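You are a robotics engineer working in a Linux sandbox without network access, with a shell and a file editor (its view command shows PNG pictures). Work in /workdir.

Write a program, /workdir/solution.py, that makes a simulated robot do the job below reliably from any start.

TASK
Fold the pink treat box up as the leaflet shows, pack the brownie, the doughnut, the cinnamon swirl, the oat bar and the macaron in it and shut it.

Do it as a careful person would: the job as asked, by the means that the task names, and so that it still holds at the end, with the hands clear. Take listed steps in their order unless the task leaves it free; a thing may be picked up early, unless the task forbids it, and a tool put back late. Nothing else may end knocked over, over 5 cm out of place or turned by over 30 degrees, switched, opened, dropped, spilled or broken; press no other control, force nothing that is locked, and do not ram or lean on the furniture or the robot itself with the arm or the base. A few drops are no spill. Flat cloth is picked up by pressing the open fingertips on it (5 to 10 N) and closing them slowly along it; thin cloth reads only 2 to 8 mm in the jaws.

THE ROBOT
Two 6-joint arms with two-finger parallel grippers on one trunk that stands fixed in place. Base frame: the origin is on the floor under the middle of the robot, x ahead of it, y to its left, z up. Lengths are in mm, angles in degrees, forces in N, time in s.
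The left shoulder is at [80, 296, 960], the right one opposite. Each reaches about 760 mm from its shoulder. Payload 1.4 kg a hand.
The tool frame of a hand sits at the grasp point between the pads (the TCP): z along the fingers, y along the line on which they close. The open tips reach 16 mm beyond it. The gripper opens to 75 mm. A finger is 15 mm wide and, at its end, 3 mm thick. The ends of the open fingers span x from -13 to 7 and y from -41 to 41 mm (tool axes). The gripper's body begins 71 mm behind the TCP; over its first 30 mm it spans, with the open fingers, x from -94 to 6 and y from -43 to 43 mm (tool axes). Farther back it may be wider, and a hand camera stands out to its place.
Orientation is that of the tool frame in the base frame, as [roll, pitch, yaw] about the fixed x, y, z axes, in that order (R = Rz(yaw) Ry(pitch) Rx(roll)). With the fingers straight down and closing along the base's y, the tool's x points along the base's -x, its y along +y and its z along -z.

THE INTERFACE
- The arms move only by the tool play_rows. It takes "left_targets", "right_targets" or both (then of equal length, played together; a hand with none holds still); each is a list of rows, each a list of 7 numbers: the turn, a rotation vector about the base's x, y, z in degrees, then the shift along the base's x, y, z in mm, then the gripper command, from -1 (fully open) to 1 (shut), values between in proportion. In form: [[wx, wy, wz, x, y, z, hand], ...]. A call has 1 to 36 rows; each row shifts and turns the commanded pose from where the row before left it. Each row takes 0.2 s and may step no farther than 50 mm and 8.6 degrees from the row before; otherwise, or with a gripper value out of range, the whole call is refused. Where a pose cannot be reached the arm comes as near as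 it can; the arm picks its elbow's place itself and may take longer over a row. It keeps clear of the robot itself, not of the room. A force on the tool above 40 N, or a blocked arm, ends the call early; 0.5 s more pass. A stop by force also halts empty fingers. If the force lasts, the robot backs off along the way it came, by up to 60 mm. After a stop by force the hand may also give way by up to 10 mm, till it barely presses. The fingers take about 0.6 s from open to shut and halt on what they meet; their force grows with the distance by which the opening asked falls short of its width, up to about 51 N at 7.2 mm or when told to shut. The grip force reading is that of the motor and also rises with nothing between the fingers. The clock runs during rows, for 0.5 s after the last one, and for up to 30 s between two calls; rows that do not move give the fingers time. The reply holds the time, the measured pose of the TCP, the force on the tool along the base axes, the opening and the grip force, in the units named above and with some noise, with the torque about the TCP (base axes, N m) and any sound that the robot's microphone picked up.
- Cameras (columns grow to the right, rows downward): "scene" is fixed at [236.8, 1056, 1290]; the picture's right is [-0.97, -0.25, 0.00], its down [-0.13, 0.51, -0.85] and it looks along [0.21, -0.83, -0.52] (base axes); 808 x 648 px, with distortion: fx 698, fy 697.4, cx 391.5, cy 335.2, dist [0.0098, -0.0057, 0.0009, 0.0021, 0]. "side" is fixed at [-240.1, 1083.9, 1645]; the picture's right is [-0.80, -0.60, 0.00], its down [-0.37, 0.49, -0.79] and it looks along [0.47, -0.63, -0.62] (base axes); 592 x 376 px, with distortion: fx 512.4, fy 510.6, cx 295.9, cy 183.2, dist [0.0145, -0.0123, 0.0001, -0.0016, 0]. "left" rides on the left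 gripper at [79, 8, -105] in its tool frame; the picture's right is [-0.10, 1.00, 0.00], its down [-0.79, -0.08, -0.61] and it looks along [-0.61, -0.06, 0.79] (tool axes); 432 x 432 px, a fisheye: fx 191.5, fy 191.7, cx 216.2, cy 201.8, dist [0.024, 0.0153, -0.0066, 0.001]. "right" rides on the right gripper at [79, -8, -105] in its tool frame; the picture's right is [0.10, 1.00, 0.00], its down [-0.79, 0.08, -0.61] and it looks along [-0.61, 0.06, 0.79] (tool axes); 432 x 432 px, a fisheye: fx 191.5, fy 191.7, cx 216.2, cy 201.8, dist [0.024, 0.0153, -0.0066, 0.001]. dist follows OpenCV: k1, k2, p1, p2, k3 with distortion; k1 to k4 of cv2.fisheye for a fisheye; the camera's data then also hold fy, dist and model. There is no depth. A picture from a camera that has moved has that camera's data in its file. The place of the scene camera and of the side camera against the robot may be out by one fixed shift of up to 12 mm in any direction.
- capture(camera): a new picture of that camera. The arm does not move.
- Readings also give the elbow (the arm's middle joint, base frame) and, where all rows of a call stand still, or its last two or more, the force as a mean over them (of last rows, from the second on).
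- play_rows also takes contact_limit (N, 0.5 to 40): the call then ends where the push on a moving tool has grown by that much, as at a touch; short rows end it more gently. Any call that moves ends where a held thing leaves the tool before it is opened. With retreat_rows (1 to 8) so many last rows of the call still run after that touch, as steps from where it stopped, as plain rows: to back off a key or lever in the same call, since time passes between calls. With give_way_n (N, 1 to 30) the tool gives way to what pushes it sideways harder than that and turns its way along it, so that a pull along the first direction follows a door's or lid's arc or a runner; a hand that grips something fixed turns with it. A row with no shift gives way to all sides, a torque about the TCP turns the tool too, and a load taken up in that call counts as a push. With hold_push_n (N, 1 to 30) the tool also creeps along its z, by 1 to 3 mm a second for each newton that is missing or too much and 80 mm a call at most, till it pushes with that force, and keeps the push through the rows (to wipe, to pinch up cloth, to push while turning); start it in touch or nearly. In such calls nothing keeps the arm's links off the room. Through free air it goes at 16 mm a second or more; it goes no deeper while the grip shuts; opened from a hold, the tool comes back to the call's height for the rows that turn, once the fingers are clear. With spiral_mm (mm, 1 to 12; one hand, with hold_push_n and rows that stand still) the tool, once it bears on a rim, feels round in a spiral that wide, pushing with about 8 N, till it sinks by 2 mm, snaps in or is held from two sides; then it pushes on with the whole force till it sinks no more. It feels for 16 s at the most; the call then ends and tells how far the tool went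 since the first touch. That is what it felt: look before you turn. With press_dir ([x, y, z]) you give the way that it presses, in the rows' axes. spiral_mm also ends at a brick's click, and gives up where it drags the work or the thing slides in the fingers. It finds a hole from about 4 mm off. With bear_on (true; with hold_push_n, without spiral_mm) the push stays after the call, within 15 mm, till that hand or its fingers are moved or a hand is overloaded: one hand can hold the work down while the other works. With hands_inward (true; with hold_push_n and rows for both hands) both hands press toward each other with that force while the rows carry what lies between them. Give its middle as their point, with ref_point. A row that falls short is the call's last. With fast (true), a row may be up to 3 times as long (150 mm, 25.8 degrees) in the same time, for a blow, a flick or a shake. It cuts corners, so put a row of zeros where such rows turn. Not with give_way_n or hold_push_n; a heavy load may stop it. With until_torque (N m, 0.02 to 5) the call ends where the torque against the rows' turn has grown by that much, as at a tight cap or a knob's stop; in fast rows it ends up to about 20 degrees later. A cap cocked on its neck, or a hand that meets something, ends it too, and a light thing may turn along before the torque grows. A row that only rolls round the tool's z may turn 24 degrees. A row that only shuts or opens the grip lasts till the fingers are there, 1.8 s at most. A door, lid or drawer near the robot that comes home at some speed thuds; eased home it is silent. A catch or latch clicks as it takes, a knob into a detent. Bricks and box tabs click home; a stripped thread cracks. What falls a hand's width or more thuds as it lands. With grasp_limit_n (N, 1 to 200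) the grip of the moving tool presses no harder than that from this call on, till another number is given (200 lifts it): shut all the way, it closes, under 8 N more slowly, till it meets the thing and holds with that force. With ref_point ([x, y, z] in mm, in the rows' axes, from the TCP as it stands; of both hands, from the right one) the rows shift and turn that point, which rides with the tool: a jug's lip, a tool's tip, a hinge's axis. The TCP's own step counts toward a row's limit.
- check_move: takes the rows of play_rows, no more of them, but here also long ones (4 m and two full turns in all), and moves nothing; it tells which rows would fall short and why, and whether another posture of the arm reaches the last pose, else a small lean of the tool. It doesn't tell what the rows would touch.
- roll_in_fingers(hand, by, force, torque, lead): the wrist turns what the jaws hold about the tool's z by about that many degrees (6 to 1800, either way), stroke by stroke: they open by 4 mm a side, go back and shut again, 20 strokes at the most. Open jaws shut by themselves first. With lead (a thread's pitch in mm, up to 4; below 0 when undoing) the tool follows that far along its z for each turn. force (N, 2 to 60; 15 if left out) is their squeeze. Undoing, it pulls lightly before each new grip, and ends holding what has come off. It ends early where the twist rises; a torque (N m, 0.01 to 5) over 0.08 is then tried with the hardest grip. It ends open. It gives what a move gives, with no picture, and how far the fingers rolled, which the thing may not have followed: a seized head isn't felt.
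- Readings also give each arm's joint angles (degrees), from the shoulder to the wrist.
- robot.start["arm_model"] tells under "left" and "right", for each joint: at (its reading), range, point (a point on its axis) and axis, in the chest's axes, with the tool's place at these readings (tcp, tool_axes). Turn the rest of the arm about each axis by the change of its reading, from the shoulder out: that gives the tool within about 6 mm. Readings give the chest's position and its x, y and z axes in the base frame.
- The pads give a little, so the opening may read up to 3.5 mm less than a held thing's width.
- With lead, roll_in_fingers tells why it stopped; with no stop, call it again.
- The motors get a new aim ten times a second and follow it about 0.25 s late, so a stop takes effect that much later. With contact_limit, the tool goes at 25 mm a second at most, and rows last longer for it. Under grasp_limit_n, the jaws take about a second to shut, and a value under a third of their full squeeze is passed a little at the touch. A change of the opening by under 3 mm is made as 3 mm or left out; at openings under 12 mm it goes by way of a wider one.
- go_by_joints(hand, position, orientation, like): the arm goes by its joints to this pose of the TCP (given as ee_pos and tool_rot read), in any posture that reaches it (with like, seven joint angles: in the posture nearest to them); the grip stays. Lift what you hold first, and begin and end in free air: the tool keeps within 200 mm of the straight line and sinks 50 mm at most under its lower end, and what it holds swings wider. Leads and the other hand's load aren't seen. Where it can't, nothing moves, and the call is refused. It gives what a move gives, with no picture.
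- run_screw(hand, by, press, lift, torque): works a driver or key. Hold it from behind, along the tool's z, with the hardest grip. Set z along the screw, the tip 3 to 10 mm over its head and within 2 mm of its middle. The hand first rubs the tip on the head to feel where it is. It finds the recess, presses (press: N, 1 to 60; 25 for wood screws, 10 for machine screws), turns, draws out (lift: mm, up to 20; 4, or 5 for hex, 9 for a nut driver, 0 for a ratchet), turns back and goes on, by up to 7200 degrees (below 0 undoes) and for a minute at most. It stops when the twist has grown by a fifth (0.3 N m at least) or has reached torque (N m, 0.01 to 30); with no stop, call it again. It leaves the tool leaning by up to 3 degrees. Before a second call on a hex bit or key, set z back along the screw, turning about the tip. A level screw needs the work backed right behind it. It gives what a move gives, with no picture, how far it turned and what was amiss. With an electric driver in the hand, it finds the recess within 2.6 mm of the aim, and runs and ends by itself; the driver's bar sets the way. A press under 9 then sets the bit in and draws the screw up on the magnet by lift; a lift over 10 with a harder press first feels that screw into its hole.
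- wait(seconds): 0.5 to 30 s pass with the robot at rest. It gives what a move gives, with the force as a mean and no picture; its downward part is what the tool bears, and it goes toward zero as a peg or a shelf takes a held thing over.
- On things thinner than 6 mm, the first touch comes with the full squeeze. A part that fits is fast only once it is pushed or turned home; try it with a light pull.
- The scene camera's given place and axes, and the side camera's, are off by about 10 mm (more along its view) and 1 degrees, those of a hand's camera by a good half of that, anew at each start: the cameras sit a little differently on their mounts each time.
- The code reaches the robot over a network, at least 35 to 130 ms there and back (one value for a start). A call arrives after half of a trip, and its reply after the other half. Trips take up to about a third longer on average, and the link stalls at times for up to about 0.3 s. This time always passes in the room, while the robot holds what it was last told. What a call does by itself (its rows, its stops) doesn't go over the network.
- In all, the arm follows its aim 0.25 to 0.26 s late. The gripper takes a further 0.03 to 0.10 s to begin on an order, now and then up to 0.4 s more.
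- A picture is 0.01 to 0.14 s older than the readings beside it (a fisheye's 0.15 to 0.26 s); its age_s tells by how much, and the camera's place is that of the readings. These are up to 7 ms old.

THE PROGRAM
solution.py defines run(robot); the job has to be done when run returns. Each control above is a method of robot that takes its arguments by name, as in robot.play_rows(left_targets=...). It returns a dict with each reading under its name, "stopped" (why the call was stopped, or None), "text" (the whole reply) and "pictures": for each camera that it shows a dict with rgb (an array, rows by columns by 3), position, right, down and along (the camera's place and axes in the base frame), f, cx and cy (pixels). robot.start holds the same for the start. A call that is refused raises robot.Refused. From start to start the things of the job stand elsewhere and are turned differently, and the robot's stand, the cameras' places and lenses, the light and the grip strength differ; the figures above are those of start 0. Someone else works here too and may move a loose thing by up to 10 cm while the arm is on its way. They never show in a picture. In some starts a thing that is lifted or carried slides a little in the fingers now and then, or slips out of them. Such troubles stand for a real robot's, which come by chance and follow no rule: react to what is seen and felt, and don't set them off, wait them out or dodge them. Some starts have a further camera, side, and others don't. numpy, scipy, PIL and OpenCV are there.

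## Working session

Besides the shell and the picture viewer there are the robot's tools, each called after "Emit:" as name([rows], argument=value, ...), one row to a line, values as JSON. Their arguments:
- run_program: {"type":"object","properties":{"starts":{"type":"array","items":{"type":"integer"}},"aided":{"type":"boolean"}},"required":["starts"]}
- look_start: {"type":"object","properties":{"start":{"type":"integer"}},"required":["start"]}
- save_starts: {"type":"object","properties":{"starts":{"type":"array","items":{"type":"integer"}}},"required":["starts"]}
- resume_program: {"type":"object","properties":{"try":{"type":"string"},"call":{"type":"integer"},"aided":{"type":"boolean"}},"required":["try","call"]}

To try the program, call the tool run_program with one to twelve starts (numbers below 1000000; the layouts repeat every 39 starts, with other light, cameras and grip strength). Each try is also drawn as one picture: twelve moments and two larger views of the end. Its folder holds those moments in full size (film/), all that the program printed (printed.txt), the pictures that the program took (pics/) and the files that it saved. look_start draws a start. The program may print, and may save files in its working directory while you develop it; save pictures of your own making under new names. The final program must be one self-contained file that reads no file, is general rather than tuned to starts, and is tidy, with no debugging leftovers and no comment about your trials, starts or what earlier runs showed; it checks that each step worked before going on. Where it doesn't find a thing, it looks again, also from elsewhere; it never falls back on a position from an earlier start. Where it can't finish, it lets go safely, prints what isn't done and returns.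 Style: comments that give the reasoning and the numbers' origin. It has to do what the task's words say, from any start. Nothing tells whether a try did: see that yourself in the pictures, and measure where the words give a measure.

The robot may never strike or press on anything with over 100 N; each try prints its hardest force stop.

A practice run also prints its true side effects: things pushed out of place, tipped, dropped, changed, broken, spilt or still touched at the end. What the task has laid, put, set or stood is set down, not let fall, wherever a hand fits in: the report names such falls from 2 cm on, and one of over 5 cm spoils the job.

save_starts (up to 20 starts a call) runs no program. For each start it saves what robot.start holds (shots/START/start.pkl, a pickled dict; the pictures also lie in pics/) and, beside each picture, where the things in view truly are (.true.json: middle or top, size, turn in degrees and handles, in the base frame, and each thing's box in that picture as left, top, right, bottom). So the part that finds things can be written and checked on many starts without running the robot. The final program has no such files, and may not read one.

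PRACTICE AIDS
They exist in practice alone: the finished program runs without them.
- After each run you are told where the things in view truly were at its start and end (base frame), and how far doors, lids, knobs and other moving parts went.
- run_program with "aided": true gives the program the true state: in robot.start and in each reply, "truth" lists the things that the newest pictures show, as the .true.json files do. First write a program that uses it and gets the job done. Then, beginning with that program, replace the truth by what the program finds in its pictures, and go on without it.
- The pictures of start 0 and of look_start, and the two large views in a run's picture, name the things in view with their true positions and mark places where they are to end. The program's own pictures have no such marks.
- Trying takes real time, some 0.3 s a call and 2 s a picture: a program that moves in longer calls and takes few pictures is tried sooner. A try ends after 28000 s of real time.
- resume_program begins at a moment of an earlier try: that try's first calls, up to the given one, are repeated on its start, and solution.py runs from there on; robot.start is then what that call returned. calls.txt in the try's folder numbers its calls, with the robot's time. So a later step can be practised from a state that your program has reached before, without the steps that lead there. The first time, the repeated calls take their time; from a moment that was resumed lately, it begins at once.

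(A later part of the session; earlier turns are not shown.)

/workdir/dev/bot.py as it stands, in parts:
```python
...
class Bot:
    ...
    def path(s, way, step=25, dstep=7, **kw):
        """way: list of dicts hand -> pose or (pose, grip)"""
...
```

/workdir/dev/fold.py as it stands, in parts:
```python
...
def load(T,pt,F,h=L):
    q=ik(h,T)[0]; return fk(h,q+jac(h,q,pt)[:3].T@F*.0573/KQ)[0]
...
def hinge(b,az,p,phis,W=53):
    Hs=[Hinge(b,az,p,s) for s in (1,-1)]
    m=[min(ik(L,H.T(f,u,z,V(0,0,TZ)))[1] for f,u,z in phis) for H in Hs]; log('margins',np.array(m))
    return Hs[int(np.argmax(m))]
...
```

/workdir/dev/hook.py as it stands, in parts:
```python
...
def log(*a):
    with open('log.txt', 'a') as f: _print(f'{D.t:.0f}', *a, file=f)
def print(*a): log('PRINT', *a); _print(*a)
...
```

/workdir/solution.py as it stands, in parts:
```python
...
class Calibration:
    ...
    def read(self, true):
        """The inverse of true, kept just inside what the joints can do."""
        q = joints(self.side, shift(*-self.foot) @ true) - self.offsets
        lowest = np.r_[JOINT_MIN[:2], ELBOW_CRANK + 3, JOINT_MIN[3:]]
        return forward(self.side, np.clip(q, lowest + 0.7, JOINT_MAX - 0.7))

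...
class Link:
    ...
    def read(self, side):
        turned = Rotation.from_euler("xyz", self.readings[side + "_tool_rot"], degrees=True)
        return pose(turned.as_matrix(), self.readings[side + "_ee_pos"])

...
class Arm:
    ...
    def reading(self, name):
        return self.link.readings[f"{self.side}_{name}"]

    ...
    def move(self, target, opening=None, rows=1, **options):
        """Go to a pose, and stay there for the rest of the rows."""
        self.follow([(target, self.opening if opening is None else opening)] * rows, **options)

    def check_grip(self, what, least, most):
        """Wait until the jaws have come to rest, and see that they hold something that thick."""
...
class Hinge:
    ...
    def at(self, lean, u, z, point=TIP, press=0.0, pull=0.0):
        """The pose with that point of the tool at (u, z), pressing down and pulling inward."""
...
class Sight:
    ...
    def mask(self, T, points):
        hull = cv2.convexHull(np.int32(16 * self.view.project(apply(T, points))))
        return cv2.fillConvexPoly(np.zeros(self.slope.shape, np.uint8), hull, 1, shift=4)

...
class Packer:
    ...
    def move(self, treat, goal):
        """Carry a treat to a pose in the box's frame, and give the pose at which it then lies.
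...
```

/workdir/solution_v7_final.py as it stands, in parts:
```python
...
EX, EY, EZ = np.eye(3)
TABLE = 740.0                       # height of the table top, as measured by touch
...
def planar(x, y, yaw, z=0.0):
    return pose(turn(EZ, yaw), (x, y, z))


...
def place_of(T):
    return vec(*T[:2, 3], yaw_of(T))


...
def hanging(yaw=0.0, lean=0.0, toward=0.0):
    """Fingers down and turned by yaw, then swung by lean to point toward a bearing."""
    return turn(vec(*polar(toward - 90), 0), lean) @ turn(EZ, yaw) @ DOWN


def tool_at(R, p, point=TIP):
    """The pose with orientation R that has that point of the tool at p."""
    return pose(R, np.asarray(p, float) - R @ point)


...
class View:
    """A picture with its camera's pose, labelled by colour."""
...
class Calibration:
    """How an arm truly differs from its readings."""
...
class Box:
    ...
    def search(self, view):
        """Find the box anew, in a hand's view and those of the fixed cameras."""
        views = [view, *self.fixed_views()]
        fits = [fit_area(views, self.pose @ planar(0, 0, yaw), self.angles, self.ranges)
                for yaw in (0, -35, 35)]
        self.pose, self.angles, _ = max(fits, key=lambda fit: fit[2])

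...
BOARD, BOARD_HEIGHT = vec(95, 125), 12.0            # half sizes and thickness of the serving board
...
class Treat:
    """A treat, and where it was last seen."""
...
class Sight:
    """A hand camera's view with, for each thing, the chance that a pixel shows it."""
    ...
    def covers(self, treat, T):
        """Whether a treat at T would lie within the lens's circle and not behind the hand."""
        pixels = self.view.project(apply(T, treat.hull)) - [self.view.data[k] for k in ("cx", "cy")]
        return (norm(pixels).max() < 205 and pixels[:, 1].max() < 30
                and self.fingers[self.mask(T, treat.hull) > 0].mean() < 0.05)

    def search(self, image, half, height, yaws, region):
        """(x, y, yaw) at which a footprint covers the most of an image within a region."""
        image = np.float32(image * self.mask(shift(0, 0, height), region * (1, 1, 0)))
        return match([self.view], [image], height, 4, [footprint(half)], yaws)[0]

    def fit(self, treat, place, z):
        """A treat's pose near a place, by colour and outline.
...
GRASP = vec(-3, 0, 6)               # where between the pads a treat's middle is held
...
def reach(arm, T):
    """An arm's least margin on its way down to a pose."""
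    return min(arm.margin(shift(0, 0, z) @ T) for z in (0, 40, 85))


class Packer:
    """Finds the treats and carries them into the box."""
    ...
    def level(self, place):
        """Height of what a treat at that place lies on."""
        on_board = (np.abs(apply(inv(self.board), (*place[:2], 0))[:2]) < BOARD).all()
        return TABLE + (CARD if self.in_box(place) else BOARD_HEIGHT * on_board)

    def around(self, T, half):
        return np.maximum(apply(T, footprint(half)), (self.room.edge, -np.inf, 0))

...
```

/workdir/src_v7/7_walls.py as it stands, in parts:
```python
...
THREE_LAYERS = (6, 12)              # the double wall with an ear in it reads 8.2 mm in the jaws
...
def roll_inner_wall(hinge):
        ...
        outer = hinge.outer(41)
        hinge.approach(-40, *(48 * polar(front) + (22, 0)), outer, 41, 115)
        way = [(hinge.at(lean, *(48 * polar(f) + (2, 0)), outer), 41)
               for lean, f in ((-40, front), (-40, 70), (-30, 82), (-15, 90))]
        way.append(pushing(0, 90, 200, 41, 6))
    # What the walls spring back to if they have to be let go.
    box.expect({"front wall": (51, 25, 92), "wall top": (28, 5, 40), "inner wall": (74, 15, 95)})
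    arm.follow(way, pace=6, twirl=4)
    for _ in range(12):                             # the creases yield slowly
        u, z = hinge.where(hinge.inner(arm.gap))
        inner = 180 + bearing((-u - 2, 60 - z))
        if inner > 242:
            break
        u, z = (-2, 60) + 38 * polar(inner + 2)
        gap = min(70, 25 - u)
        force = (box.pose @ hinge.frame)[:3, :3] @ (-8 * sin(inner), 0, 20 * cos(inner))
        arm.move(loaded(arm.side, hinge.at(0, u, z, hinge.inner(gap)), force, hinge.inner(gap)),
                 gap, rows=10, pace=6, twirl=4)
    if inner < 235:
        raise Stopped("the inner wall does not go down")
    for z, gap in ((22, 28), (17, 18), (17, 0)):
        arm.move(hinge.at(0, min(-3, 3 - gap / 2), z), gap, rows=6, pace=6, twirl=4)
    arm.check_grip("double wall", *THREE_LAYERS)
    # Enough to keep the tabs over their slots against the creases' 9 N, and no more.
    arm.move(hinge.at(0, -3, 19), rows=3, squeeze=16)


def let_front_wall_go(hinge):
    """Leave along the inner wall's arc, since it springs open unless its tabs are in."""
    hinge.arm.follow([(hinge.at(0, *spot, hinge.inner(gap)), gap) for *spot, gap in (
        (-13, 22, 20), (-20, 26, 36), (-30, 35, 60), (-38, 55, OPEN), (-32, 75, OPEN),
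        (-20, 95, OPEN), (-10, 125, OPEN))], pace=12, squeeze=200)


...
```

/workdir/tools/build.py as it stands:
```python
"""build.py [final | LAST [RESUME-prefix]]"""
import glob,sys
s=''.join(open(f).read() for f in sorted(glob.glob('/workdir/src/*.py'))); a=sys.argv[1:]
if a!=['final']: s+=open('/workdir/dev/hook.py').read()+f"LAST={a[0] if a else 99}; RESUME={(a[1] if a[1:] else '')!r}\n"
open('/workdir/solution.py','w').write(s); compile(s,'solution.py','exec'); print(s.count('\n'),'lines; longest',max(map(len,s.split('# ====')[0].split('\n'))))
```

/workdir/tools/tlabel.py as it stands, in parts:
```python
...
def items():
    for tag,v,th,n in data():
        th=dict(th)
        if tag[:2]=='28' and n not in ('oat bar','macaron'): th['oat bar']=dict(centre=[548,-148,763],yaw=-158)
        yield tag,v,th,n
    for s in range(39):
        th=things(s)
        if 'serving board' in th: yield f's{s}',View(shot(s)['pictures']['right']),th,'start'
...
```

```bash
cd /workdir && tools/lg 114_start72 10 'roll_inner_wall\+4|press_wall_top\+(15|20|22)|!' | cut -c1-125| head -18; tools/lg 114_start71 10 'roll_inner_wall\+4[14]|WT=|IW=|!|PRINT' | cut -c1-125 | head -44; tools/lg 119 10 | sed -n '91,140p' | grep -v look | cut -c1-125 | head -22; grep -n "PANELS = " -B12 -A22 src/2_blank.py
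```

```text
## 114_start72*
## 114_start71
543 m r roll_inner_wall+27 p-54,-75,55 e5,16,6 F-2,-1,6 g70.2/1 | 382,141,0 LFE=89 FW=89 WT=10 IW=89
546 m r roll_inner_wall+36 p-55,-75,48 e11,24,7 F1,2,6 g64.4/2 | 382,141,0 IW=101
549 m r roll_inner_wall+36 p-54,-77,41 e13,28,7 F2,3,8 g61.9/2 | 382,141,0 LS=82 IW=108
552 m r roll_inner_wall+36 p-54,-80,35 e14,32,7 F1,3,8 g59.4/2 | 382,140,0 RS=84 WT=17 IW=114
554 m r roll_inner_wall+36 p-54,-82,30 e14,35,6 F1,4,7 g54.7/2 | 382,140,0 LS=85 WT=23 IW=117
557 m r roll_inner_wall+36 p-54,-84,26 e13,36,5 F1,5,5 g49.3/2 | 382,140,0 RS=86 WT=29
560 m r roll_inner_wall+36 p-54,-86,23 e13,37,4 F1,5,4 g44.6/2 | 382,139,0 WT=31 IW=124
563 m r roll_inner_wall+41 p-54,-70,24 e1,-2,2 F1,1,2 g28.1/1 | 383,137,1 WT=26
565 m r roll_inner_wall+41 p-54,-73,22 e1,-0,5 F1,-1,6 g19.8/10 | 383,138,0 LS=87 WT=36
566 m r roll_inner_wall+41 p-54,-78,21 e1,-2,4 F1,-1,4 g8.6/36 | 383,138,0 WT=56
568 m r roll_inner_wall+44 p-54,-79,22 e1,-3,3 F-3,-3,4 g8.3/35 | 383,138,0 WT=58
571 m l lock_front+13 p68,39,81 e-0,-2,-1 F-4,0,1 g0.0/38 | 383,138,0 IW=121
590 m l press_wall_top+20 p69,-70,53 e-15,-5,22 F1,0,30 g0.0/37 | 384,138,0 WT=60
593 m l press_wall_top+20 p68,-70,52 e-16,-6,23 F-0,1,28 g0.0/39 | 384,138,0 IW=119
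599 m l press_wall_top+20 p68,-69,50 e-17,-6,23 F2,1,30 g0.0/38 | 384,138,0 WT=62
601 m r press_wall_top+24 p-53,-78,20 e3,2,5 F1,1,8 g8.3/36 | 384,138,0 IW=117
625 m r press_wall_top+22 p-55,-79,18 e9,7,14 F-1,0,23 g8.6/36 | 384,138,0 WT=64
627 m l press_wall_top+20 p68,-72,51 e-17,-6,24 F1,-0,30 g0.0/38 | 384,138,0 IW=115
652 m r press_wall_top+22 p-54,-78,18 e8,6,12 F-2,-2,19 g8.6/36 | 384,137,0 WT=67
653 m l press_wall_top+20 p67,-67,49 e-18,-6,22 F-1,2,29 g0.0/37 | 384,137,0 IW=113
678 m r press_wall_top+22 p-54,-75,19 e6,6,8 F1,2,15 g8.6/36 | 384,137,0 WT=69
681 m r press_wall_top+22 p-54,-76,18 e8,8,11 F-1,0,20 g8.6/36 | 384,137,0 IW=110
685 m l press_wall_top+20 p67,-69,51 e-18,-6,24 F1,1,30 g0.0/38 | 384,137,0 WT=71
688 m r press_wall_top+24 p-52,-76,19 e4,2,4 F-1,1,7 g8.6/36 | 384,137,0 IW=108
694 m r let_front_wall_go+2 p-55,-107,124 e0,0,-1 F2,3,0 g74.9/0 | 383,130,1 RS=81 LS=81 LFE=86 FW=52 WT=40 IW=71
699 PRINT lock the front wall: the tabs have not clicked
720 look l pin_base+5 #62 d3 n298 a0.99 z0.5 err 4.9,1.2,-0.4 FW=52(52) WT=34(40) IW=76(71)
722 look l pin_base+5 #63 d1 n181 a0.99 z0.3 err 3.9,0.3,-0.6 FW=54(52) WT=33(40) IW=75(71)
731 look r roll_inner_wall+21 #64 d2 n178 a0.98 z-2.2 err 5.4,-0.2,-0.5 FW=52(52) WT=33(40) IW=76(71)
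736 look r roll_inner_wall+21 #65 d3 n204 a0.96 z-3.5 err 6.6,2.4,-0.5 FW=50(52) WT=34(40) IW=77(71)
743 m r roll_inner_wall+27 p-54,-64,51 e6,15,9 F-0,-0,13 g41.0/0 | 383,130,1 RS=87 LS=86 LFE=116 FW=91 WT=36 IW=66
749 m r roll_inner_wall+36 p-55,-80,47 e13,25,13 F1,1,20 g64.1/0 | 383,130,1 IW=69
751 m r roll_inner_wall+36 p-55,-79,45 e13,29,14 F0,2,23 g61.2/1 | 383,130,0 RS=90 LS=89 IW=71
754 m r roll_inner_wall+36 p-55,-80,44 e14,30,14 F0,-1,23 g61.2/0 | 383,130,0 LFE=114 IW=74
756 m r roll_inner_wall+36 p-55,-79,42 e14,32,13 F-1,-1,22 g58.3/0 | 383,130,0 IW=77
759 m r roll_inner_wall+36 p-55,-80,40 e14,32,13 F0,0,23 g58.3/1 | 384,130,0 RS=92 LS=92 LFE=111 IW=82
762 m r roll_inner_wall+36 p-57,-95,27 e11,19,1 F1,2,1 g55.4/1 | 384,130,0 LS=87 LFE=90 FW=89 WT=54 IW=109
765 m r roll_inner_wall+41 p-56,-71,24 e-1,-3,2 F-2,-4,2 g27.7/0 | 384,129,1 IW=98
768 m r follow+16 p-56,-76,17 e-1,-3,0 F1,1,2 g18.0/1 | 384,129,1 RS=88 WT=59 IW=109
768 m r roll_inner_wall+41 p-56,-76,17 e-1,-3,0 F1,1,2 g18.0/1 | 384,129,1
770 m r roll_inner_wall+41 p-56,-78,17 e-1,-2,0 F-3,-3,0 g8.3/53 | 384,129,0 IW=119
771 m r roll_inner_wall+44 p-56,-79,18 e-1,-3,-1 F-2,-3,-2 g8.6/18 | 384,129,1
788 m l press_wall_top+15 p70,-70,57 e-10,-3,19 F1,-0,24 g0.0/41 | 384,131,0 WT=61
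698 PRINT lock the front wall: the tabs have not clicked
726 m l pin_base+6 p4,17,-0 e-4,-17,16 F0,0,19 g0.0/42 | 409,132,2
743 m r roll_inner_wall+27 p-54,-60,51 e6,19,8 F-1,0,10 g40.9/1 | 409,132,2 RS=87 LS=87 LFE=124 FW=91 WT=34 IW=67
746 m r roll_inner_wall+36 p-55,-72,49 e12,29,11 F1,2,15 g64.0/1 | 409,132,2
749 m r roll_inner_wall+36 p-55,-72,47 e13,31,12 F0,1,18 g64.0/0 | 409,132,2 RS=89 LS=90 IW=69
751 m r roll_inner_wall+36 p-56,-73,46 e13,31,12 F1,2,18 g64.0/2 | 409,132,2
754 m r roll_inner_wall+36 p-56,-72,45 e13,34,12 F1,2,17 g61.4/1 | 409,132,2 RS=91 LS=92 IW=72
756 m r roll_inner_wall+36 p-56,-74,44 e12,33,12 F-0,2,18 g61.4/1 | 409,132,2 LFE=122 IW=74
759 m r roll_inner_wall+36 p-57,-74,42 e12,34,12 F0,1,18 g61.4/2 | 409,132,2
762 m r roll_inner_wall+36 p-57,-74,42 e12,34,12 F-1,1,20 g61.4/1 | 409,132,2 LFE=118 IW=77
764 m r roll_inner_wall+36 p-56,-74,42 e13,35,12 F-1,1,19 g61.4/1 | 409,132,2
767 m r roll_inner_wall+36 p-57,-75,42 e12,34,12 F0,2,19 g61.4/1 | 409,132,2 LFE=114 IW=80
769 m r roll_inner_wall+36 p-56,-76,41 e13,34,12 F1,1,18 g61.4/2 | 409,132,2 LFE=112 IW=82
772 m r roll_inner_wall+36 p-56,-76,40 e13,34,12 F-1,1,18 g58.5/2 | 409,132,2 LFE=107 FW=88 IW=87
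774 m r roll_inner_wall+36 p-56,-79,39 e13,33,12 F1,1,19 g58.5/1 | 409,132,2 LFE=103 WT=32 IW=91
777 m l lock_front+24 p5,152,90 e0,0,-0 F-3,-1,0 g0.0/42 | 408,132,2 LS=84 RFE=99 LFE=89 IW=98
780 m r let_front_wall_go+2 p-55,-108,123 e0,-0,-2 F-0,-0,-1 g74.5/0 | 406,122,2 LFE=86 FW=52 WT=37 IW=72
780 PRINT lock the front wall: the inner wall does not go down
804 m l pin_base+6 p4,18,-0 e-4,-16,16 F1,1,18 g0.0/42 | 406,122,2
821 m r roll_inner_wall+27 p-54,-60,51 e6,19,8 F-1,-1,12 g41.6/0 | 406,122,2 RS=87 LS=88 LFE=124 FW=91 WT=34 IW=67
824 m r roll_inner_wall+36 p-55,-72,48 e13,29,11 F0,1,16 g63.8/1 | 406,122,2
827 m r roll_inner_wall+36 p-55,-72,47 e13,31,12 F0,1,16 g63.8/1 | 406,122,2 RS=89 LS=90 IW=69
8-def mirrored(outline, sx=-1, sy=1):
9-    return [(sx * x, sy * y) for x, y in outline[::sx * sy]]
10-
11-
12-def symmetric(*half):
13-    return list(half) + mirrored(half)
14-
15-
16-SIDE = [(96.5, -75.7), (150, -75.7), (150, 75.7), (96.5, 75.7)]
17-EAR = [(99.5, 75.7), (148.5, 75.7), (148.5, 117.5), (139, 136), (99.5, 136)]
18-WING = [(92, 138), (103.5, 141), (114.6, 150.5), (125.8, 166.5), (137, 189), (137, 256.5),
19-        (92, 272.3)]
20:PANELS = {  # name: parent, a point of the hinge, the bearing in which the panel leaves it, outline
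21-    "base": (None, None, None, symmetric((96.5, -79), (96.5, 79))),
22-    "right side": ("base", (96.5, 0), 0, SIDE),
23-    "left side": ("base", (-96.5, 0), 180, mirrored(SIDE)),
24-    "right back ear": ("right side", (124, 75.7), 90, EAR),
25-    "left back ear": ("left side", (-124, 75.7), 90, mirrored(EAR)),
26-    "right front ear": ("right side", (124, -75.7), -90, mirrored(EAR, 1, -1)),
27-    "left front ear": ("left side", (-124, -75.7), -90, mirrored(EAR, -1, -1)),
28-    "front wall": ("base", (0, -79), -90, symmetric((98, -132.3), (98, -79))),
29-    "wall top": ("front wall", (0, -132.3), -90, symmetric((93, -139), (93, -132.3))),
30-    "inner wall": ("wall top", (0, -139), -90, symmetric(
31-        (36, -190.5), (38, -193), (68, -193), (70, -190.5), (90.5, -190.5), (93, -139))),
32-    "back wall": ("base", (0, 79), 90, symmetric((96.5, 79), (96.5, 132.2))),
33-    "lid": ("back wall", (0, 132.2), 90, symmetric((92, 132.2), (92, 280))),
34-    "right wing": ("lid", (92, 215), 0, WING),
35-    "left wing": ("lid", (-92, 215), 180, mirrored(WING)),
36-    "flap": ("lid", (0, 280), 90, symmetric((87, 280), (75, 324))),
37-}
38-FLAT = dict.fromkeys(PANELS, 0.0)
39-
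40-
41-def panel_poses(angles):
42-    """For each panel, the pose that takes its flat outline to its folded place."""awk: fatal: cannot open file `114_start72*/log.txt' for reading: No such file or directory
```

```bash
cd /workdir && python3 - <<'EOF'
import glob,re
for f in sorted(glob.glob('runs/11[0-9]_*/log.txt')+glob.glob('runs/109_*/log.txt')):
    on=False; out=[]; st={}
    for l in open(f):
        if ' == ' in l: on=' == 10 ' in l
        if not on: continue
        for k,v in re.findall(r' (FW|WT|IW|LFE|RFE|LS|RS)=(-?\d+)(?![\d(])',l.split('|')[-1] if '|' in l else ''): st[k]=v
        if 'roll_inner_wall+44' in l: out.append('['+re.search(r'p(\S+) e(\S+)',l)[0]+' '+re.search(r' g(\S+)',l)[1]+f" {st.get('FW')}/{st.get('WT')}/{st.get('IW')} s{st.get('LS')},{st.get('RS')} e{st.get('LFE')},{st.get('RFE')}]")
        if 'press_wall_top+20' in l: last=re.search(r'p(\S+),(\S+),(\S+) e',l).group(2,3)+(re.search(r' F\S+,(\S+) g',l)[1],)
        if 'press_wall_top+25' in l: out.append(f"{','.join(last)}>{st.get('WT')}/{st.get('IW')}")
        if ' ! ' in l and 'click' in l: out.append('CLICK')
    if out: print(f.split('/')[1],' '.join(out))
EOF
```

```text
110_start52 [p-54,-79,21 e1,-3,2 8.8/17 90/56/123 s86,87 e89,None] CLICK -67,50,30>93/87
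110_start58 [p-56,-81,19 e-1,-5,-0 8.7/20 90/56/123 s87,87 eNone,None] CLICK -69,49,30>89/91
110_start59 [p-53,-78,21 e2,-2,2 8.6/20 90/56/121 s86,87 e90,None] CLICK -68,48,31>90/90
110_start60 [p-54,-78,21 e1,-2,2 8.6/20 90/56/121 s88,86 eNone,None] CLICK -68,48,29>91/90
110_start62 [p-55,-80,19 e0,-4,0 8.7/19 89/56/121 s88,86 e89,None] CLICK -66,50,29>89/92
110_start63 [p-55,-78,21 e0,-2,2 8.7/21 90/56/123 s88,88 e90,None] CLICK -67,50,28>91/90
110_start65 [p-55,-80,21 e-0,-4,2 8.6/18 89/58/122 s87,87 eNone,None] CLICK -69,49,29>94/87
110_start68 [p-54,-80,21 e1,-4,2 8.9/19 90/56/121 s88,87 e89,None] CLICK -70,53,25>87/93
114_start69 [p-54,-78,20 e1,-2,1 8.6/19 89/58/121 s87,88 e89,None] CLICK -69,51,29>91/90
114_start70 [p-56,-80,21 e-1,-4,2 8.7/20 90/56/123 s87,87 eNone,None] CLICK -68,50,30>90/90
114_start71 [p-54,-79,22 e1,-3,3 8.3/35 89/58/124 s87,86 e89,None] -69,50,30>62/117 -72,51,30>64/115 -66,49,29>67/113 -69,51,30>71/108 [p-56,-79,18 e-1,-3,-1 8.6/18 89/59/119 s87,88 e90,None] CLICK -69,51,28>84/97
114_start73 [p-56,-81,20 e-1,-5,1 8.5/20 90/57/123 s87,87 e89,None] CLICK -68,49,29>90/91
114_start74 [p-56,-81,20 e-1,-5,1 8.5/19 90/57/123 s87,88 e90,None] CLICK -70,51,30>92/89
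114_start75 [p-55,-81,20 e-0,-5,1 8.7/20 90/56/123 s87,87 e90,None] CLICK -68,49,29>92/88
114_start80 [p-54,-78,20 e1,-2,1 8.6/18 90/57/121 s86,87 e89,None] CLICK -68,50,28>87/93
114_start83 [p-55,-79,19 e-0,-3,0 8.5/19 89/57/123 s87,87 e89,None] CLICK -68,50,29>88/93
119_start211 [p-55,-85,22 e-0,-9,3 8.6/40 90/56/123 s86,86 e89,None] -69,50,30>60/118 -72,50,30>62/118 -65,46,30>65/114 -69,49,29>69/112
```

```bash
cd /workdir && python3 - <<'EOF'
import glob,re
for f in sorted(glob.glob('runs/*/log.txt'),key=lambda f:int(f.split('/')[1].split('_')[0])):
    if int(f.split('/')[1].split('_')[0])<100: continue
    on=False; out=[]
    for l in open(f):
        if ' == ' in l: on=' == 10 ' in l
        if not on: continue
        m=re.search(r'roll_inner_wall\+(4\d).* g(\S+)',l)
        if m: out.append(m[2])
        if 'press_wall_top+25' in l: out.append('P')
        if ' ! ' in l and 'click' in l: out.append('CLICK')
    if out: print(f.split('/')[1],' '.join(out))
EOF
```

```text
100_start47 28.5/2 18.5/3 8.1/51 8.1/50 8.9/18 CLICK P
100_start48 28.1/1 18.5/7 8.2/53 8.2/53 8.7/19 CLICK P
100_start41 28.1/2 19.4/8 8.2/47 8.2/47 8.7/18 CLICK P
100_start66 28.2/1 17.0/6 8.2/43 8.2/42 8.8/17 CLICK P
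101_start47 28.1/2 18.9/9 8.1/48 8.1/49 8.9/18 CLICK P
101_start76 28.2/2 16.7/6 8.3/43 8.3/43 8.6/19 CLICK P
101_start51 28.1/3 18.5/5 8.2/54 8.2/53 8.7/18 CLICK P
101_start41 28.2/2 18.9/8 8.3/50 8.3/50 8.7/17 CLICK P
101_start44 28.2/1 16.7/4 8.2/56 8.2/55 8.7/20 CLICK P
101_start64 27.8/2 19.4/8 8.4/53 8.4/52 8.7/20 CLICK P
106_start42 27.9/1 18.6/4 8.1/58 8.1/58 8.7/20 CLICK P
106_start72 27.9/2 16.6/5 8.3/56 8.3/56 8.6/20 CLICK P
106_start61 27.8/2 19.0/7 8.3/45 8.3/46 8.6/18 CLICK P
106_start49 27.9/2 18.6/5 8.1/57 8.1/58 8.7/18 CLICK P
106_start46 27.9/3 18.8/9 8.3/53 8.3/52 8.7/18 CLICK P
106_start45 28.2/2 17.0/5 8.2/51 8.2/51 8.5/18 CLICK P
106_start87 28.0/1 18.0/3 8.0/51 8.0/51 8.8/18 CLICK P
106_start50 27.9/2 16.3/5 8.2/56 8.2/56 8.7/18 CLICK P
110_start60 28.2/3 18.7/8 8.1/56 8.1/55 8.6/20 CLICK P
110_start68 27.8/1 18.9/9 8.1/55 8.1/56 8.9/19 CLICK P
110_start65 28.3/2 19.2/9 8.4/44 8.4/44 8.6/18 CLICK P
110_start62 27.0/6 18.8/10 8.4/55 8.4/54 8.7/19 CLICK P
110_start63 28.4/2 18.8/5 8.1/56 8.1/56 8.7/21 CLICK P
110_start58 27.9/3 17.1/6 8.4/59 8.4/59 8.7/20 CLICK P
110_start52 28.3/2 18.9/8 8.0/50 8.0/50 8.8/17 CLICK P
110_start59 27.8/1 18.7/9 8.3/52 8.3/52 8.6/20 CLICK P
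114_start73 28.9/6 16.6/5 8.1/58 8.1/58 8.5/20 CLICK P
114_start71 28.1/1 19.8/10 8.6/36 8.3/35 8.3/35 P P P P 27.7/0 18.0/1 8.3/53 8.3/53 8.6/18 CLICK P
114_start69 27.8/1 18.5/7 8.2/59 8.2/60 8.6/19 CLICK P
114_start74 26.2/3 18.5/6 8.2/53 8.2/53 8.5/19 CLICK P
114_start80 28.1/2 16.8/4 8.2/49 8.2/48 8.6/18 CLICK P
114_start83 27.9/2 16.7/6 8.3/58 8.3/58 8.5/19 CLICK P
114_start70 27.8/2 19.1/8 8.1/56 8.1/56 8.7/20 CLICK P
114_start75 28.2/2 18.6/7 8.4/56 8.4/56 8.7/20 CLICK P
119_start211 28.3/2 19.2/8 8.6/40 8.6/40 8.6/40 P P P P
```

```bash
cd /workdir && python3 - <<'EOF'
p='src/7_walls.py'; s=open(p).read()
old=s[s.index("    for z, gap in ((22, 28), (17, 18), (17, 0)):"):s.index("def let_front_wall_go")]
new='''    arm.move(hinge.at(0, -11, 22), 28, rows=6, pace=6, twirl=4)
    for squeeze in (200, 200, 16):
        for u, gap in ((-6, 18), (-3, 0)):
            arm.move(hinge.at(0, u, 17), gap, rows=6, pace=6, twirl=4, squeeze=squeeze)
        arm.check_grip("double wall", *THREE_LAYERS)
        # Enough to keep the tabs over their slots against the creases' 9 N; much more would hold
        # the inner wall up.  The jaws may leave out so small a change, and then grip anew.
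        arm.move(hinge.at(0, -3, 19), rows=3, squeeze=16)
        if arm.reading("gripper_force") < 28:
            break


'''
s=s.replace(old,new)
old="    for _ in range(12):                             # the creases yield slowly"
assert old in s; s=s.replace(old,old.replace('12','22'))
open(p,'w').write(s)
EOF
python3 tools/build.py 99 119 && echo "TMAX=1240" >> solution.py
```

```text
2212 lines; longest 103
```

Emit:
resume_program(try="119_start211", call=315, aided=true)

```text
start 211: the program ran to its end; ended at 1252 s after 462 calls; force stops 0; side effects: none; picture: runs/120_start211/film.png
truly, at the start (base frame, mm): pink treat box middle [436.0, 225.0, 741.0], turned 3.0 degrees; brownie middle [577.0, -244.0, 766.0], turned 16.0 degrees; pink treat box inside top [436.0, 226.0, 743.0], turned 3.0 degrees; doughnut middle [559.0, -161.0, 763.0], turned 12.0 degrees; cinnamon swirl middle [541.0, -78.0, 763.0], turned 52.0 degrees; oat bar middle [673.0, -199.0, 763.0], turned 99.0 degrees; macaron middle [647.0, -82.0, 764.0], turned 12.0 degrees; pink treat box left front ear middle [319.0, 113.0, 741.0], turned to -0.0 degrees (shut 90.0, open 0.0); pink treat box left side middle [313.0, 218.0, 741.0], turned to -0.0 degrees (shut 90.0, open 0.0); pink treat box front wall middle [442.0, 119.0, 741.0], turned to -0.0 degrees (shut 90.0, open 0.0); pink treat box wall top middle [443.0, 89.0, 741.0], turned to -0.0 degrees (shut 90.0, open 0.0); pink treat box inner wall middle [445.0, 60.0, 741.0], turned to -0.0 degrees (shut 90.0, open 0.0); pink treat box left back ear middle [308.0, 323.0, 741.0], turned to 0.0 degrees (shut 90.0, open 0.0); pink treat box back wall middle [431.0, 330.0, 741.0], turned to -0.0 degrees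 (shut 90.0, open 0.0); pink treat box right front ear middle [565.0, 126.0, 741.0], turned to -0.0 degrees (shut 90.0, open 0.0); pink treat box right side middle [559.0, 231.0, 741.0], turned to 0.0 degrees (shut 90.0, open 0.0)
truly, at the end (base frame, mm): pink treat box middle [409.0, 106.0, 741.0], turned -1.0 degrees; brownie middle [365.0, 89.0, 757.0], turned 89.0 degrees; pink treat box inside top [409.0, 108.0, 743.0], turned -1.0 degrees; doughnut middle [363.0, 148.0, 754.0], turned -49.0 degrees; cinnamon swirl middle [457.0, 132.0, 754.0], turned 111.0 degrees; oat bar middle [524.0, -224.0, 760.0], turned 102.0 degrees; macaron middle [647.0, -82.0, 764.0], turned 12.0 degrees; pink treat box lid flap middle [411.0, 373.0, 852.0], turned to 44.4 degrees (shut 90.0, open 0.0); pink treat box left lid wing middle [320.0, 294.0, 818.0], turned to 94.8 degrees (shut 90.0, open 0.0); serving board middle [612.0, -151.0, 746.0], turned 12.0 degrees; pink treat box lid middle [411.0, 299.0, 798.0], turned to -0.5 degrees (shut 90.0, open 0.0); pink treat box right lid wing middle [499.0, 292.0, 818.0], turned to 99.2 degrees (shut 90.0, open 0.0); pink treat box left back ear middle [342.0, 184.0, 768.0], turned to 86.9 degrees (shut 90.0, open 0.0); pink treat box back wall middle [410.0, 209.0, 754.0], turned to 26.8 degrees (shut 90.0, open 0.0); pink treat box right front ear middle [476.0, 30.0, 768.0], turned to 89.6 degrees (shut 90.0, open 0.0); pink treat box right back ear middle [477.0, 182.0, 768.0], turned to 88.0 degrees (shut 90.0, open 0.0)
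truly, parts that move: pink treat box left front ear turns from 90 (shut) to 0 (open) degrees: -0 at the start, -0.3 to 151.1 on the way, 89.6 at the end; pink treat box left side turns from 90 (shut) to 0 (open) degrees: -0 at the start, -0 to 134.4 on the way, 89.2 at the end; pink treat box front wall turns from 90 (shut) to 0 (open) degrees: -0 at the start, -0.1 to 90.7 on the way, 89.5 at the end; pink treat box wall top turns from 90 (shut) to 0 (open) degrees: -0 at the start, -0.3 to 90.9 on the way, 88 at the end; pink treat box inner wall turns from 90 (shut) to 0 (open) degrees: -0 at the start, -0 to 126.2 on the way, 91.3 at the end; pink treat box left back ear turns from 90 (shut) to 0 (open) degrees: 0 at the start, -0.3 to 152.1 on the way, 86.9 at the end; pink treat box back wall turns from 90 (shut) to 0 (open) degrees: -0 at the start, -0.6 to 67.3 on the way, 26.8 at the end; pink treat box right front ear turns from 90 (shut) to 0 (open) degrees: -0 at the start, -0.9 to 153.1 on the way, 89.6 at the end
FAIL time
```

```bash
cd /workdir && tools/lg 120 10 'roll_inner_wall\+4|follow|!' | cut -c1-110; grep "== 1[5-9]" runs/120*/log.txt; tools/lg 120 18 'treats|board|rake' | cut -c1-130 | head -32; python3 - <<'EOF'
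import sys; sys.path.insert(0,'/workdir')
exec(open('/workdir/solution_v7_final.py').read())
class A(Arm):
    def __init__(s,side): s.side=side; s.calibration=Calibration(side)
r=A('right')
for rel in (90,75,60,45,30):
  print(rel,[(d,round(max(reach(r,planar(60+d,-300,rel,TABLE+12)@t@tool_at(hanging(0,l),14*EZ,GRASP)) for l in (-8,0,7,14,22,30) for t in (planar(0,0,0),planar(0,0,180))))) for d in (460,500,520,540,560,600,630)])
EOF
```

```text
## 120_start211
562 m r follow+16 p-55,-73,24 e-0,-5,2 F3,0,7 g27.9/3 | 408,136,1 RS=86 LS=86
562 m r roll_inner_wall+40 p-55,-73,24 e-0,-5,2 F3,0,7 g27.9/3 | 408,136,1
564 m r roll_inner_wall+43 p-55,-78,21 e-0,-5,4 F0,-2,7 g18.6/10 | 408,136,1 WT=38
566 m r roll_inner_wall+43 p-55,-82,20 e-0,-6,3 F-2,-4,5 g8.4/51 | 408,137,1 WT=56 IW=123
567 m r roll_inner_wall+44 p-55,-82,20 e-0,-6,3 F-1,-4,5 g8.4/51 | 408,137,1
568 m r roll_inner_wall+47 p-55,-82,20 e-0,-6,1 F1,-1,4 g8.7/18 | 408,137,1
594 ! heard : click, click
951 == 15 pack treat 1 of 5 (call 593)
1024 == 16 pack treat 2 of 5 (call 641)
1071 == 17 pack treat 3 of 5 (call 668)
1114 == 18 pack treat 4 of 5 (call 694)
## 120_start211
1128 m r rake+14 p237,-308,74 e-1,-0,-2 F-1,-0,-1 g22.0/0 | 409,106,-1
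1133 treats c699 m-2,1,0(+0.67) o-10,1,0/2(+0.52)
1133 board 608,-148,12 613,-151,12
1143 m r rake+14 p164,-318,73 e-0,-1,-2 F0,1,-1 g21.7/0 | 409,106,-1
1148 treats c704 m-4,-1,0(+0.66) o-(?0.17)
1152 treats c707 m-8,-2,0(+0.53) o-(?0.00)
1157 treats c710 m-4,0,0(+0.61) o-(?0.21)
1161 treats c713 m-4,2,0(+0.56) o-(?0.25)
1166 treats c717 m-6,-0,0(+0.69) o-(?0.17)
1171 treats c720 m-6,1,0(+0.63) o-(?0.19)
1176 treats c723 m-4,-3,0(+0.53) o-(?0.06)
1180 treats c726 m-4,1,0(+0.59) o-(?0.21)
1184 treats c729 m-5,0,0(+0.55) o-(?0.25)
1189 treats c732 m-5,0,0(+0.69) o-(?0.16)
1194 treats c736 m-7,-0,0(+0.64) o-(?0.17)
1194 board 604,-148,12 612,-151,12
1201 treats c740 m4,6,0(+0.79) o-(?0.17)
1205 treats c744 m-2,2,0(+0.66) o-(?0.18)
1209 treats c747 m-8,-1,0(+0.54) o-(?0.00)
1214 treats c750 m-4,0,0(+0.59) o-(?0.21)
1218 treats c753 m-8,-0,0(+0.55) o-(?0.26)
1223 treats c756 m-4,1,0(+0.70) o-(?0.17)
1228 treats c760 m-6,1,0(+0.62) o-(?0.20)
1234 treats c763 m-6,1,0(+0.52) o-(?0.03)
1237 treats c766 m-4,1,0(+0.60) o-(?0.22)
1241 treats c769 m-5,0,0(+0.55) o-(?0.26)
1247 treats c773 m-6,1,0(+0.69) o-(?0.16)
1252 treats c777 m-6,1,0(+0.63) o-(?0.19)
1252 board 604,-148,12 612,-151,12
90 [(460, 21), (500, 8), (520, -4), (540, -11), (560, -21), (600, -40), (630, -55)]
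75 [(460, 31), (500, 17), (520, 8), (540, -2), (560, -11), (600, -31), (630, -45)]
60 [(460, 43), (500, 29), (520, 19), (540, 10), (560, 0), (600, -19), (630, -34)]
45 [(460, 53), (500, 38), (520, 29), (540, 19), (560, 10), (600, -9), (630, -24)]
30 [(460, 61), (500, 46), (520, 36), (540, 27), (560, 17), (600, -2), (630, -17)]
```

```bash
cd /workdir && python3 - <<'EOF'
import pickle,glob,re,collections
exec(open('/workdir/solution_v7_final.py').read())
S=pickle.load(open('runs/120_start211/sights.pkl','rb'))
class FA:
    def __init__(s,d):
        s.now,s.gap=d['now'],d['gap']; s.v=View({**d['data'],'rgb':cv2.imdecode(d['png'],1)},True); s.v.pose=d['pose']
    def view(s): return s.v
for d in [d for d in S if 1146<d['t']<1203]:
    ign=[]
    for n,p in d['ignored']: t=Treat(n); t.pose=p; ign.append(t)
    s=Sight(FA(d),ign); t=Treat('oat bar')
    P=Packer.__new__(Packer); P.board=d['board']; P.box=type('B',(),{'pose':d['box']}); P.room=type('R',(),{'edge':250})
    place=s.search(s.chance[t.name],t.half,TABLE+25,range(0,180,15),P.around(P.board,BOARD+90))
    T,own,alike=s.fit(t,place,P.level(place))
    print(round(d['t']),np.round(place_of(T)),T[2,3],round(own,2),round(alike,2),s.covers(t,T))
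ds=[]
for f in glob.glob('runs/1[01][0-9]_*/log.txt')+glob.glob('runs/9[0-9]_*/log.txt'):
    for l in open(f):
        m=re.search(r'look . put\S+ #\d+ d(-?\d+) n(\d+)',l)
        if m: ds.append((int(m[1]),int(m[2]),f.split('/')[1]))
print(len(ds),'looks in put; d percentiles',np.percentile([d[0] for d in ds],[50,90,99]),'n',np.percentile([d[1] for d in ds],[1,10,50]),[d for d in ds if d[0]>15 or d[0]<0])
EOF
sed -n '/def look/,/def check/p' src/5_box.py
```

```text
1148 [ 582. -236.  105.] 752.0 0.17 0.24 True
1152 [576. -40.  12.] 752.0 0.03 0.1 True
1157 [ 576. -233.  102.] 752.0 0.21 0.31 True
1161 [ 572. -249.   84.] 752.0 0.25 0.34 True
1166 [ 582. -228.  102.] 752.0 0.17 0.24 False
1171 [ 595. -239.  106.] 752.0 0.19 0.25 True
1176 [536. -80.  32.] 752.0 0.06 0.08 True
1180 [ 572. -235.   90.] 752.0 0.21 0.31 True
1184 [ 578. -246.  102.] 752.0 0.25 0.33 True
1189 [ 578. -232.  105.] 752.0 0.16 0.23 False
1194 [ 593. -239.  104.] 752.0 0.17 0.23 True
1201 [ 603. -214.  102.] 752.0 0.13 0.2 False
171 looks in put; d percentiles [ 2.   5.  12.3] n [ 63.4  85.  127. ] [(58, 13, '101_start41'), (-1, 111, '101_start41')]
    def look(self, arm):
        """Measure the box from a hand.  Gives how far it has moved at the fingertips."""
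        view, tips = arm.view(), apply(arm.now, TIP)
        before = apply(inv(self.pose), tips)
        for last in (False, True):
            seen, angles, count = view.track(self.pose, self.angles, self.ranges)
            if view.agreement(seen, angles) > 0.85:
                break
            if last:
                raise Stopped("the box does not look as it should")
            self.search(view)
        local = apply(inv(seen), tips)
        moved = norm((local - before)[:2])
        if count > 50 or moved > 12:                # a view with few edges can only confirm
            # The box stands level; what tilt the fit has is taken out about the fingertips.
            self.pose = planar(*tips[:2], yaw_of(seen), TABLE) @ shift(*-local[:2], 0)
        self.angles = angles
        return moved

    def approach(self, arm, target, opening, height=80):
        """Go to target(), a pose near the box, looking on the way: it may have been moved."""
        for _ in range(3):
            if arm.margin(target()) < -6:
                raise Stopped("the box is out of reach")
            arm.travel(arm.above(target(), height), opening, height)
            arm.anchor()
            if self.look(arm) < 25:
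                arm.travel(target(), opening, height)
                if self.look(arm) < 12:
                    return
        raise Stopped("the box does not stay in its place")


class Room:
    """Where on the table the box may go."""

    CELL = 5

    def __init__(self, views, blank):
        """The first of the views is that of the parked left hand."""
        grids = [top_view(view, np.maximum(view.table, view.pink * view.silhouette(blank, FLAT)),
                          TABLE, self.CELL) for view in views]
        _, x, y = grids[0]
        free = np.uint8(np.max([grid[0] for grid in grids], axis=0) > 0.5)
        free = cv2.morphologyEx(free, cv2.MORPH_CLOSE, np.ones((5, 5)))
        # From elsewhere than over the near edge, its green face would pass for part of the top.
        self.corner, self.edge = vec(x[0, 0], y[0, 0]), x[0, np.argmax(grids[0][0].mean(axis=0) > 0.3)]
        free[x < self.edge + 10] = 1                # card may stand out over the near edge
        self.clearance = self.CELL * (cv2.distanceTransform(free, cv2.DIST_L2, 3)
                                      - cv2.distanceTransform(1 - free, cv2.DIST_L2, 3))

    def crowding(self, places, angles):
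        """For each (x, y, yaw) of the box, by how much it falls short of 20 mm of clearance."""
        if angles["front wall"] > 40:               # it then stands over the board and the treats
            angles = {**angles, "front wall": 85}
        outline = np.concatenate([apply(T, CORNERS[n]) for n, T in panel_poses(angles).items()])
        points = np.array([apply(planar(*place), outline)[:, :2] for place in places])
        return (20 - sample(self.clearance, (points - self.corner) / self.CELL).min(axis=1)).clip(0)

    def place(self, angles, least_y, spot=None):
        """A free (x, y, yaw) near the right arm, with the whole base on the table.

        Between x = 370 and 405 the left arm reaches all hinges.  Given a spot of the blank, it is
        one where a fingertip can be pressed on the table there instead: past the table's edge,
        and past x = 280, for nearer to the trunk the force readings are too coarse."""
        xs = np.maximum(np.arange(370, 406 if spot is None else 476, 5), self.edge + 108)
        ys = np.arange(least_y, 340, 10)
        places = np.array(list(itertools.product(xs, ys, (0, -5, 5, -10))))
        cost = np.abs(places - (385, least_y, 0)) @ (0.2, 0.15, 0.5) + self.crowding(places, angles)
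        if spot is not None:
            out = vec(*(apply(planar(*place), spot)[0] for place in places))
            cost += 2 * (max(280, self.edge + 20) - out).clip(0)
        return places[np.argmin(cost)]

    def route(self, start, goal, angles):
        """Places from start to goal, bowed aside as far as is needed to miss the other things."""
        k = np.linspace(0, 1, 13)[:, None]
        routes = {(x, y, 0): start + k * (goal - start) + 4 * k * (1 - k) * (x, y, 0)
                  for x in (0, -20, 20) for y in (0, -20, 20, 40, 60)}
        return routes[min(routes, key=lambda bow: norm(bow) / 10
                          + norm(self.crowding(routes[bow], angles)))]
```

```bash
cd /workdir && cat > tools/sv.py <<'EOF'
import pickle,sys,cv2,numpy as np
exec(open('/workdir/solution.py').read().split('# ====')[0])
class FA:
    def __init__(s,d):
        s.now,s.gap=d['now'],d['gap']; s.v=View({**d['data'],'rgb':cv2.imdecode(d['png'],1)},True); s.v.pose=d['pose']
    def view(s): return s.v
def mk(d):
    ign=[]
    for n,p in d['ignored']: t=Treat(n); t.pose=p; ign.append(t)
    return Sight(FA(d),ign)
COL={'brownie':(0,0,128),'doughnut':(255,0,255),'cinnamon swirl':(0,0,255),'oat bar':(0,255,255),'macaron':(0,255,0),'board':(60,90,120),'table':(40,80,40),'card':(200,170,255),'robot':(30,30,30),'unknown':(255,255,255)}
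if __name__=='__main__':
    S=pickle.load(open(f'/workdir/runs/{sys.argv[1]}/sights.pkl','rb')); rows=[]
    for t in map(float,sys.argv[2].split(',')):
        d=min(S,key=lambda d:abs(d['t']-t)); s=mk(d)
        cm=np.uint8(sum(s.chance[n][...,None]*COL[n] for n in COL))
        rows.append(np.vstack([cv2.imdecode(d['png'],1)[:230,:,::-1],cm[:230]]))
        g=d['truth'].get('oat bar'); m=s.mask(planar(g['centre'][0]-10,g['centre'][1],g['yaw'],749),Treat('oat bar').hull)>0
        print(t,{n:round(float(c[m].mean()),2) for n,c in s.chance.items() if c[m].mean()>.03})
    cv2.imwrite('/workdir/out/a.png',np.hstack(rows))
EOF
python3 tools/sv.py 120_start211 1133,1148,1161
```

```text
1133.0 {'doughnut': 0.22, 'cinnamon swirl': 0.05, 'oat bar': 0.55, 'board': 0.17}
1148.0 {'doughnut': 0.69, 'table': 0.03, 'unknown': 0.23}
1161.0 {'doughnut': 0.68, 'cinnamon swirl': 0.04, 'board': 0.24}
```

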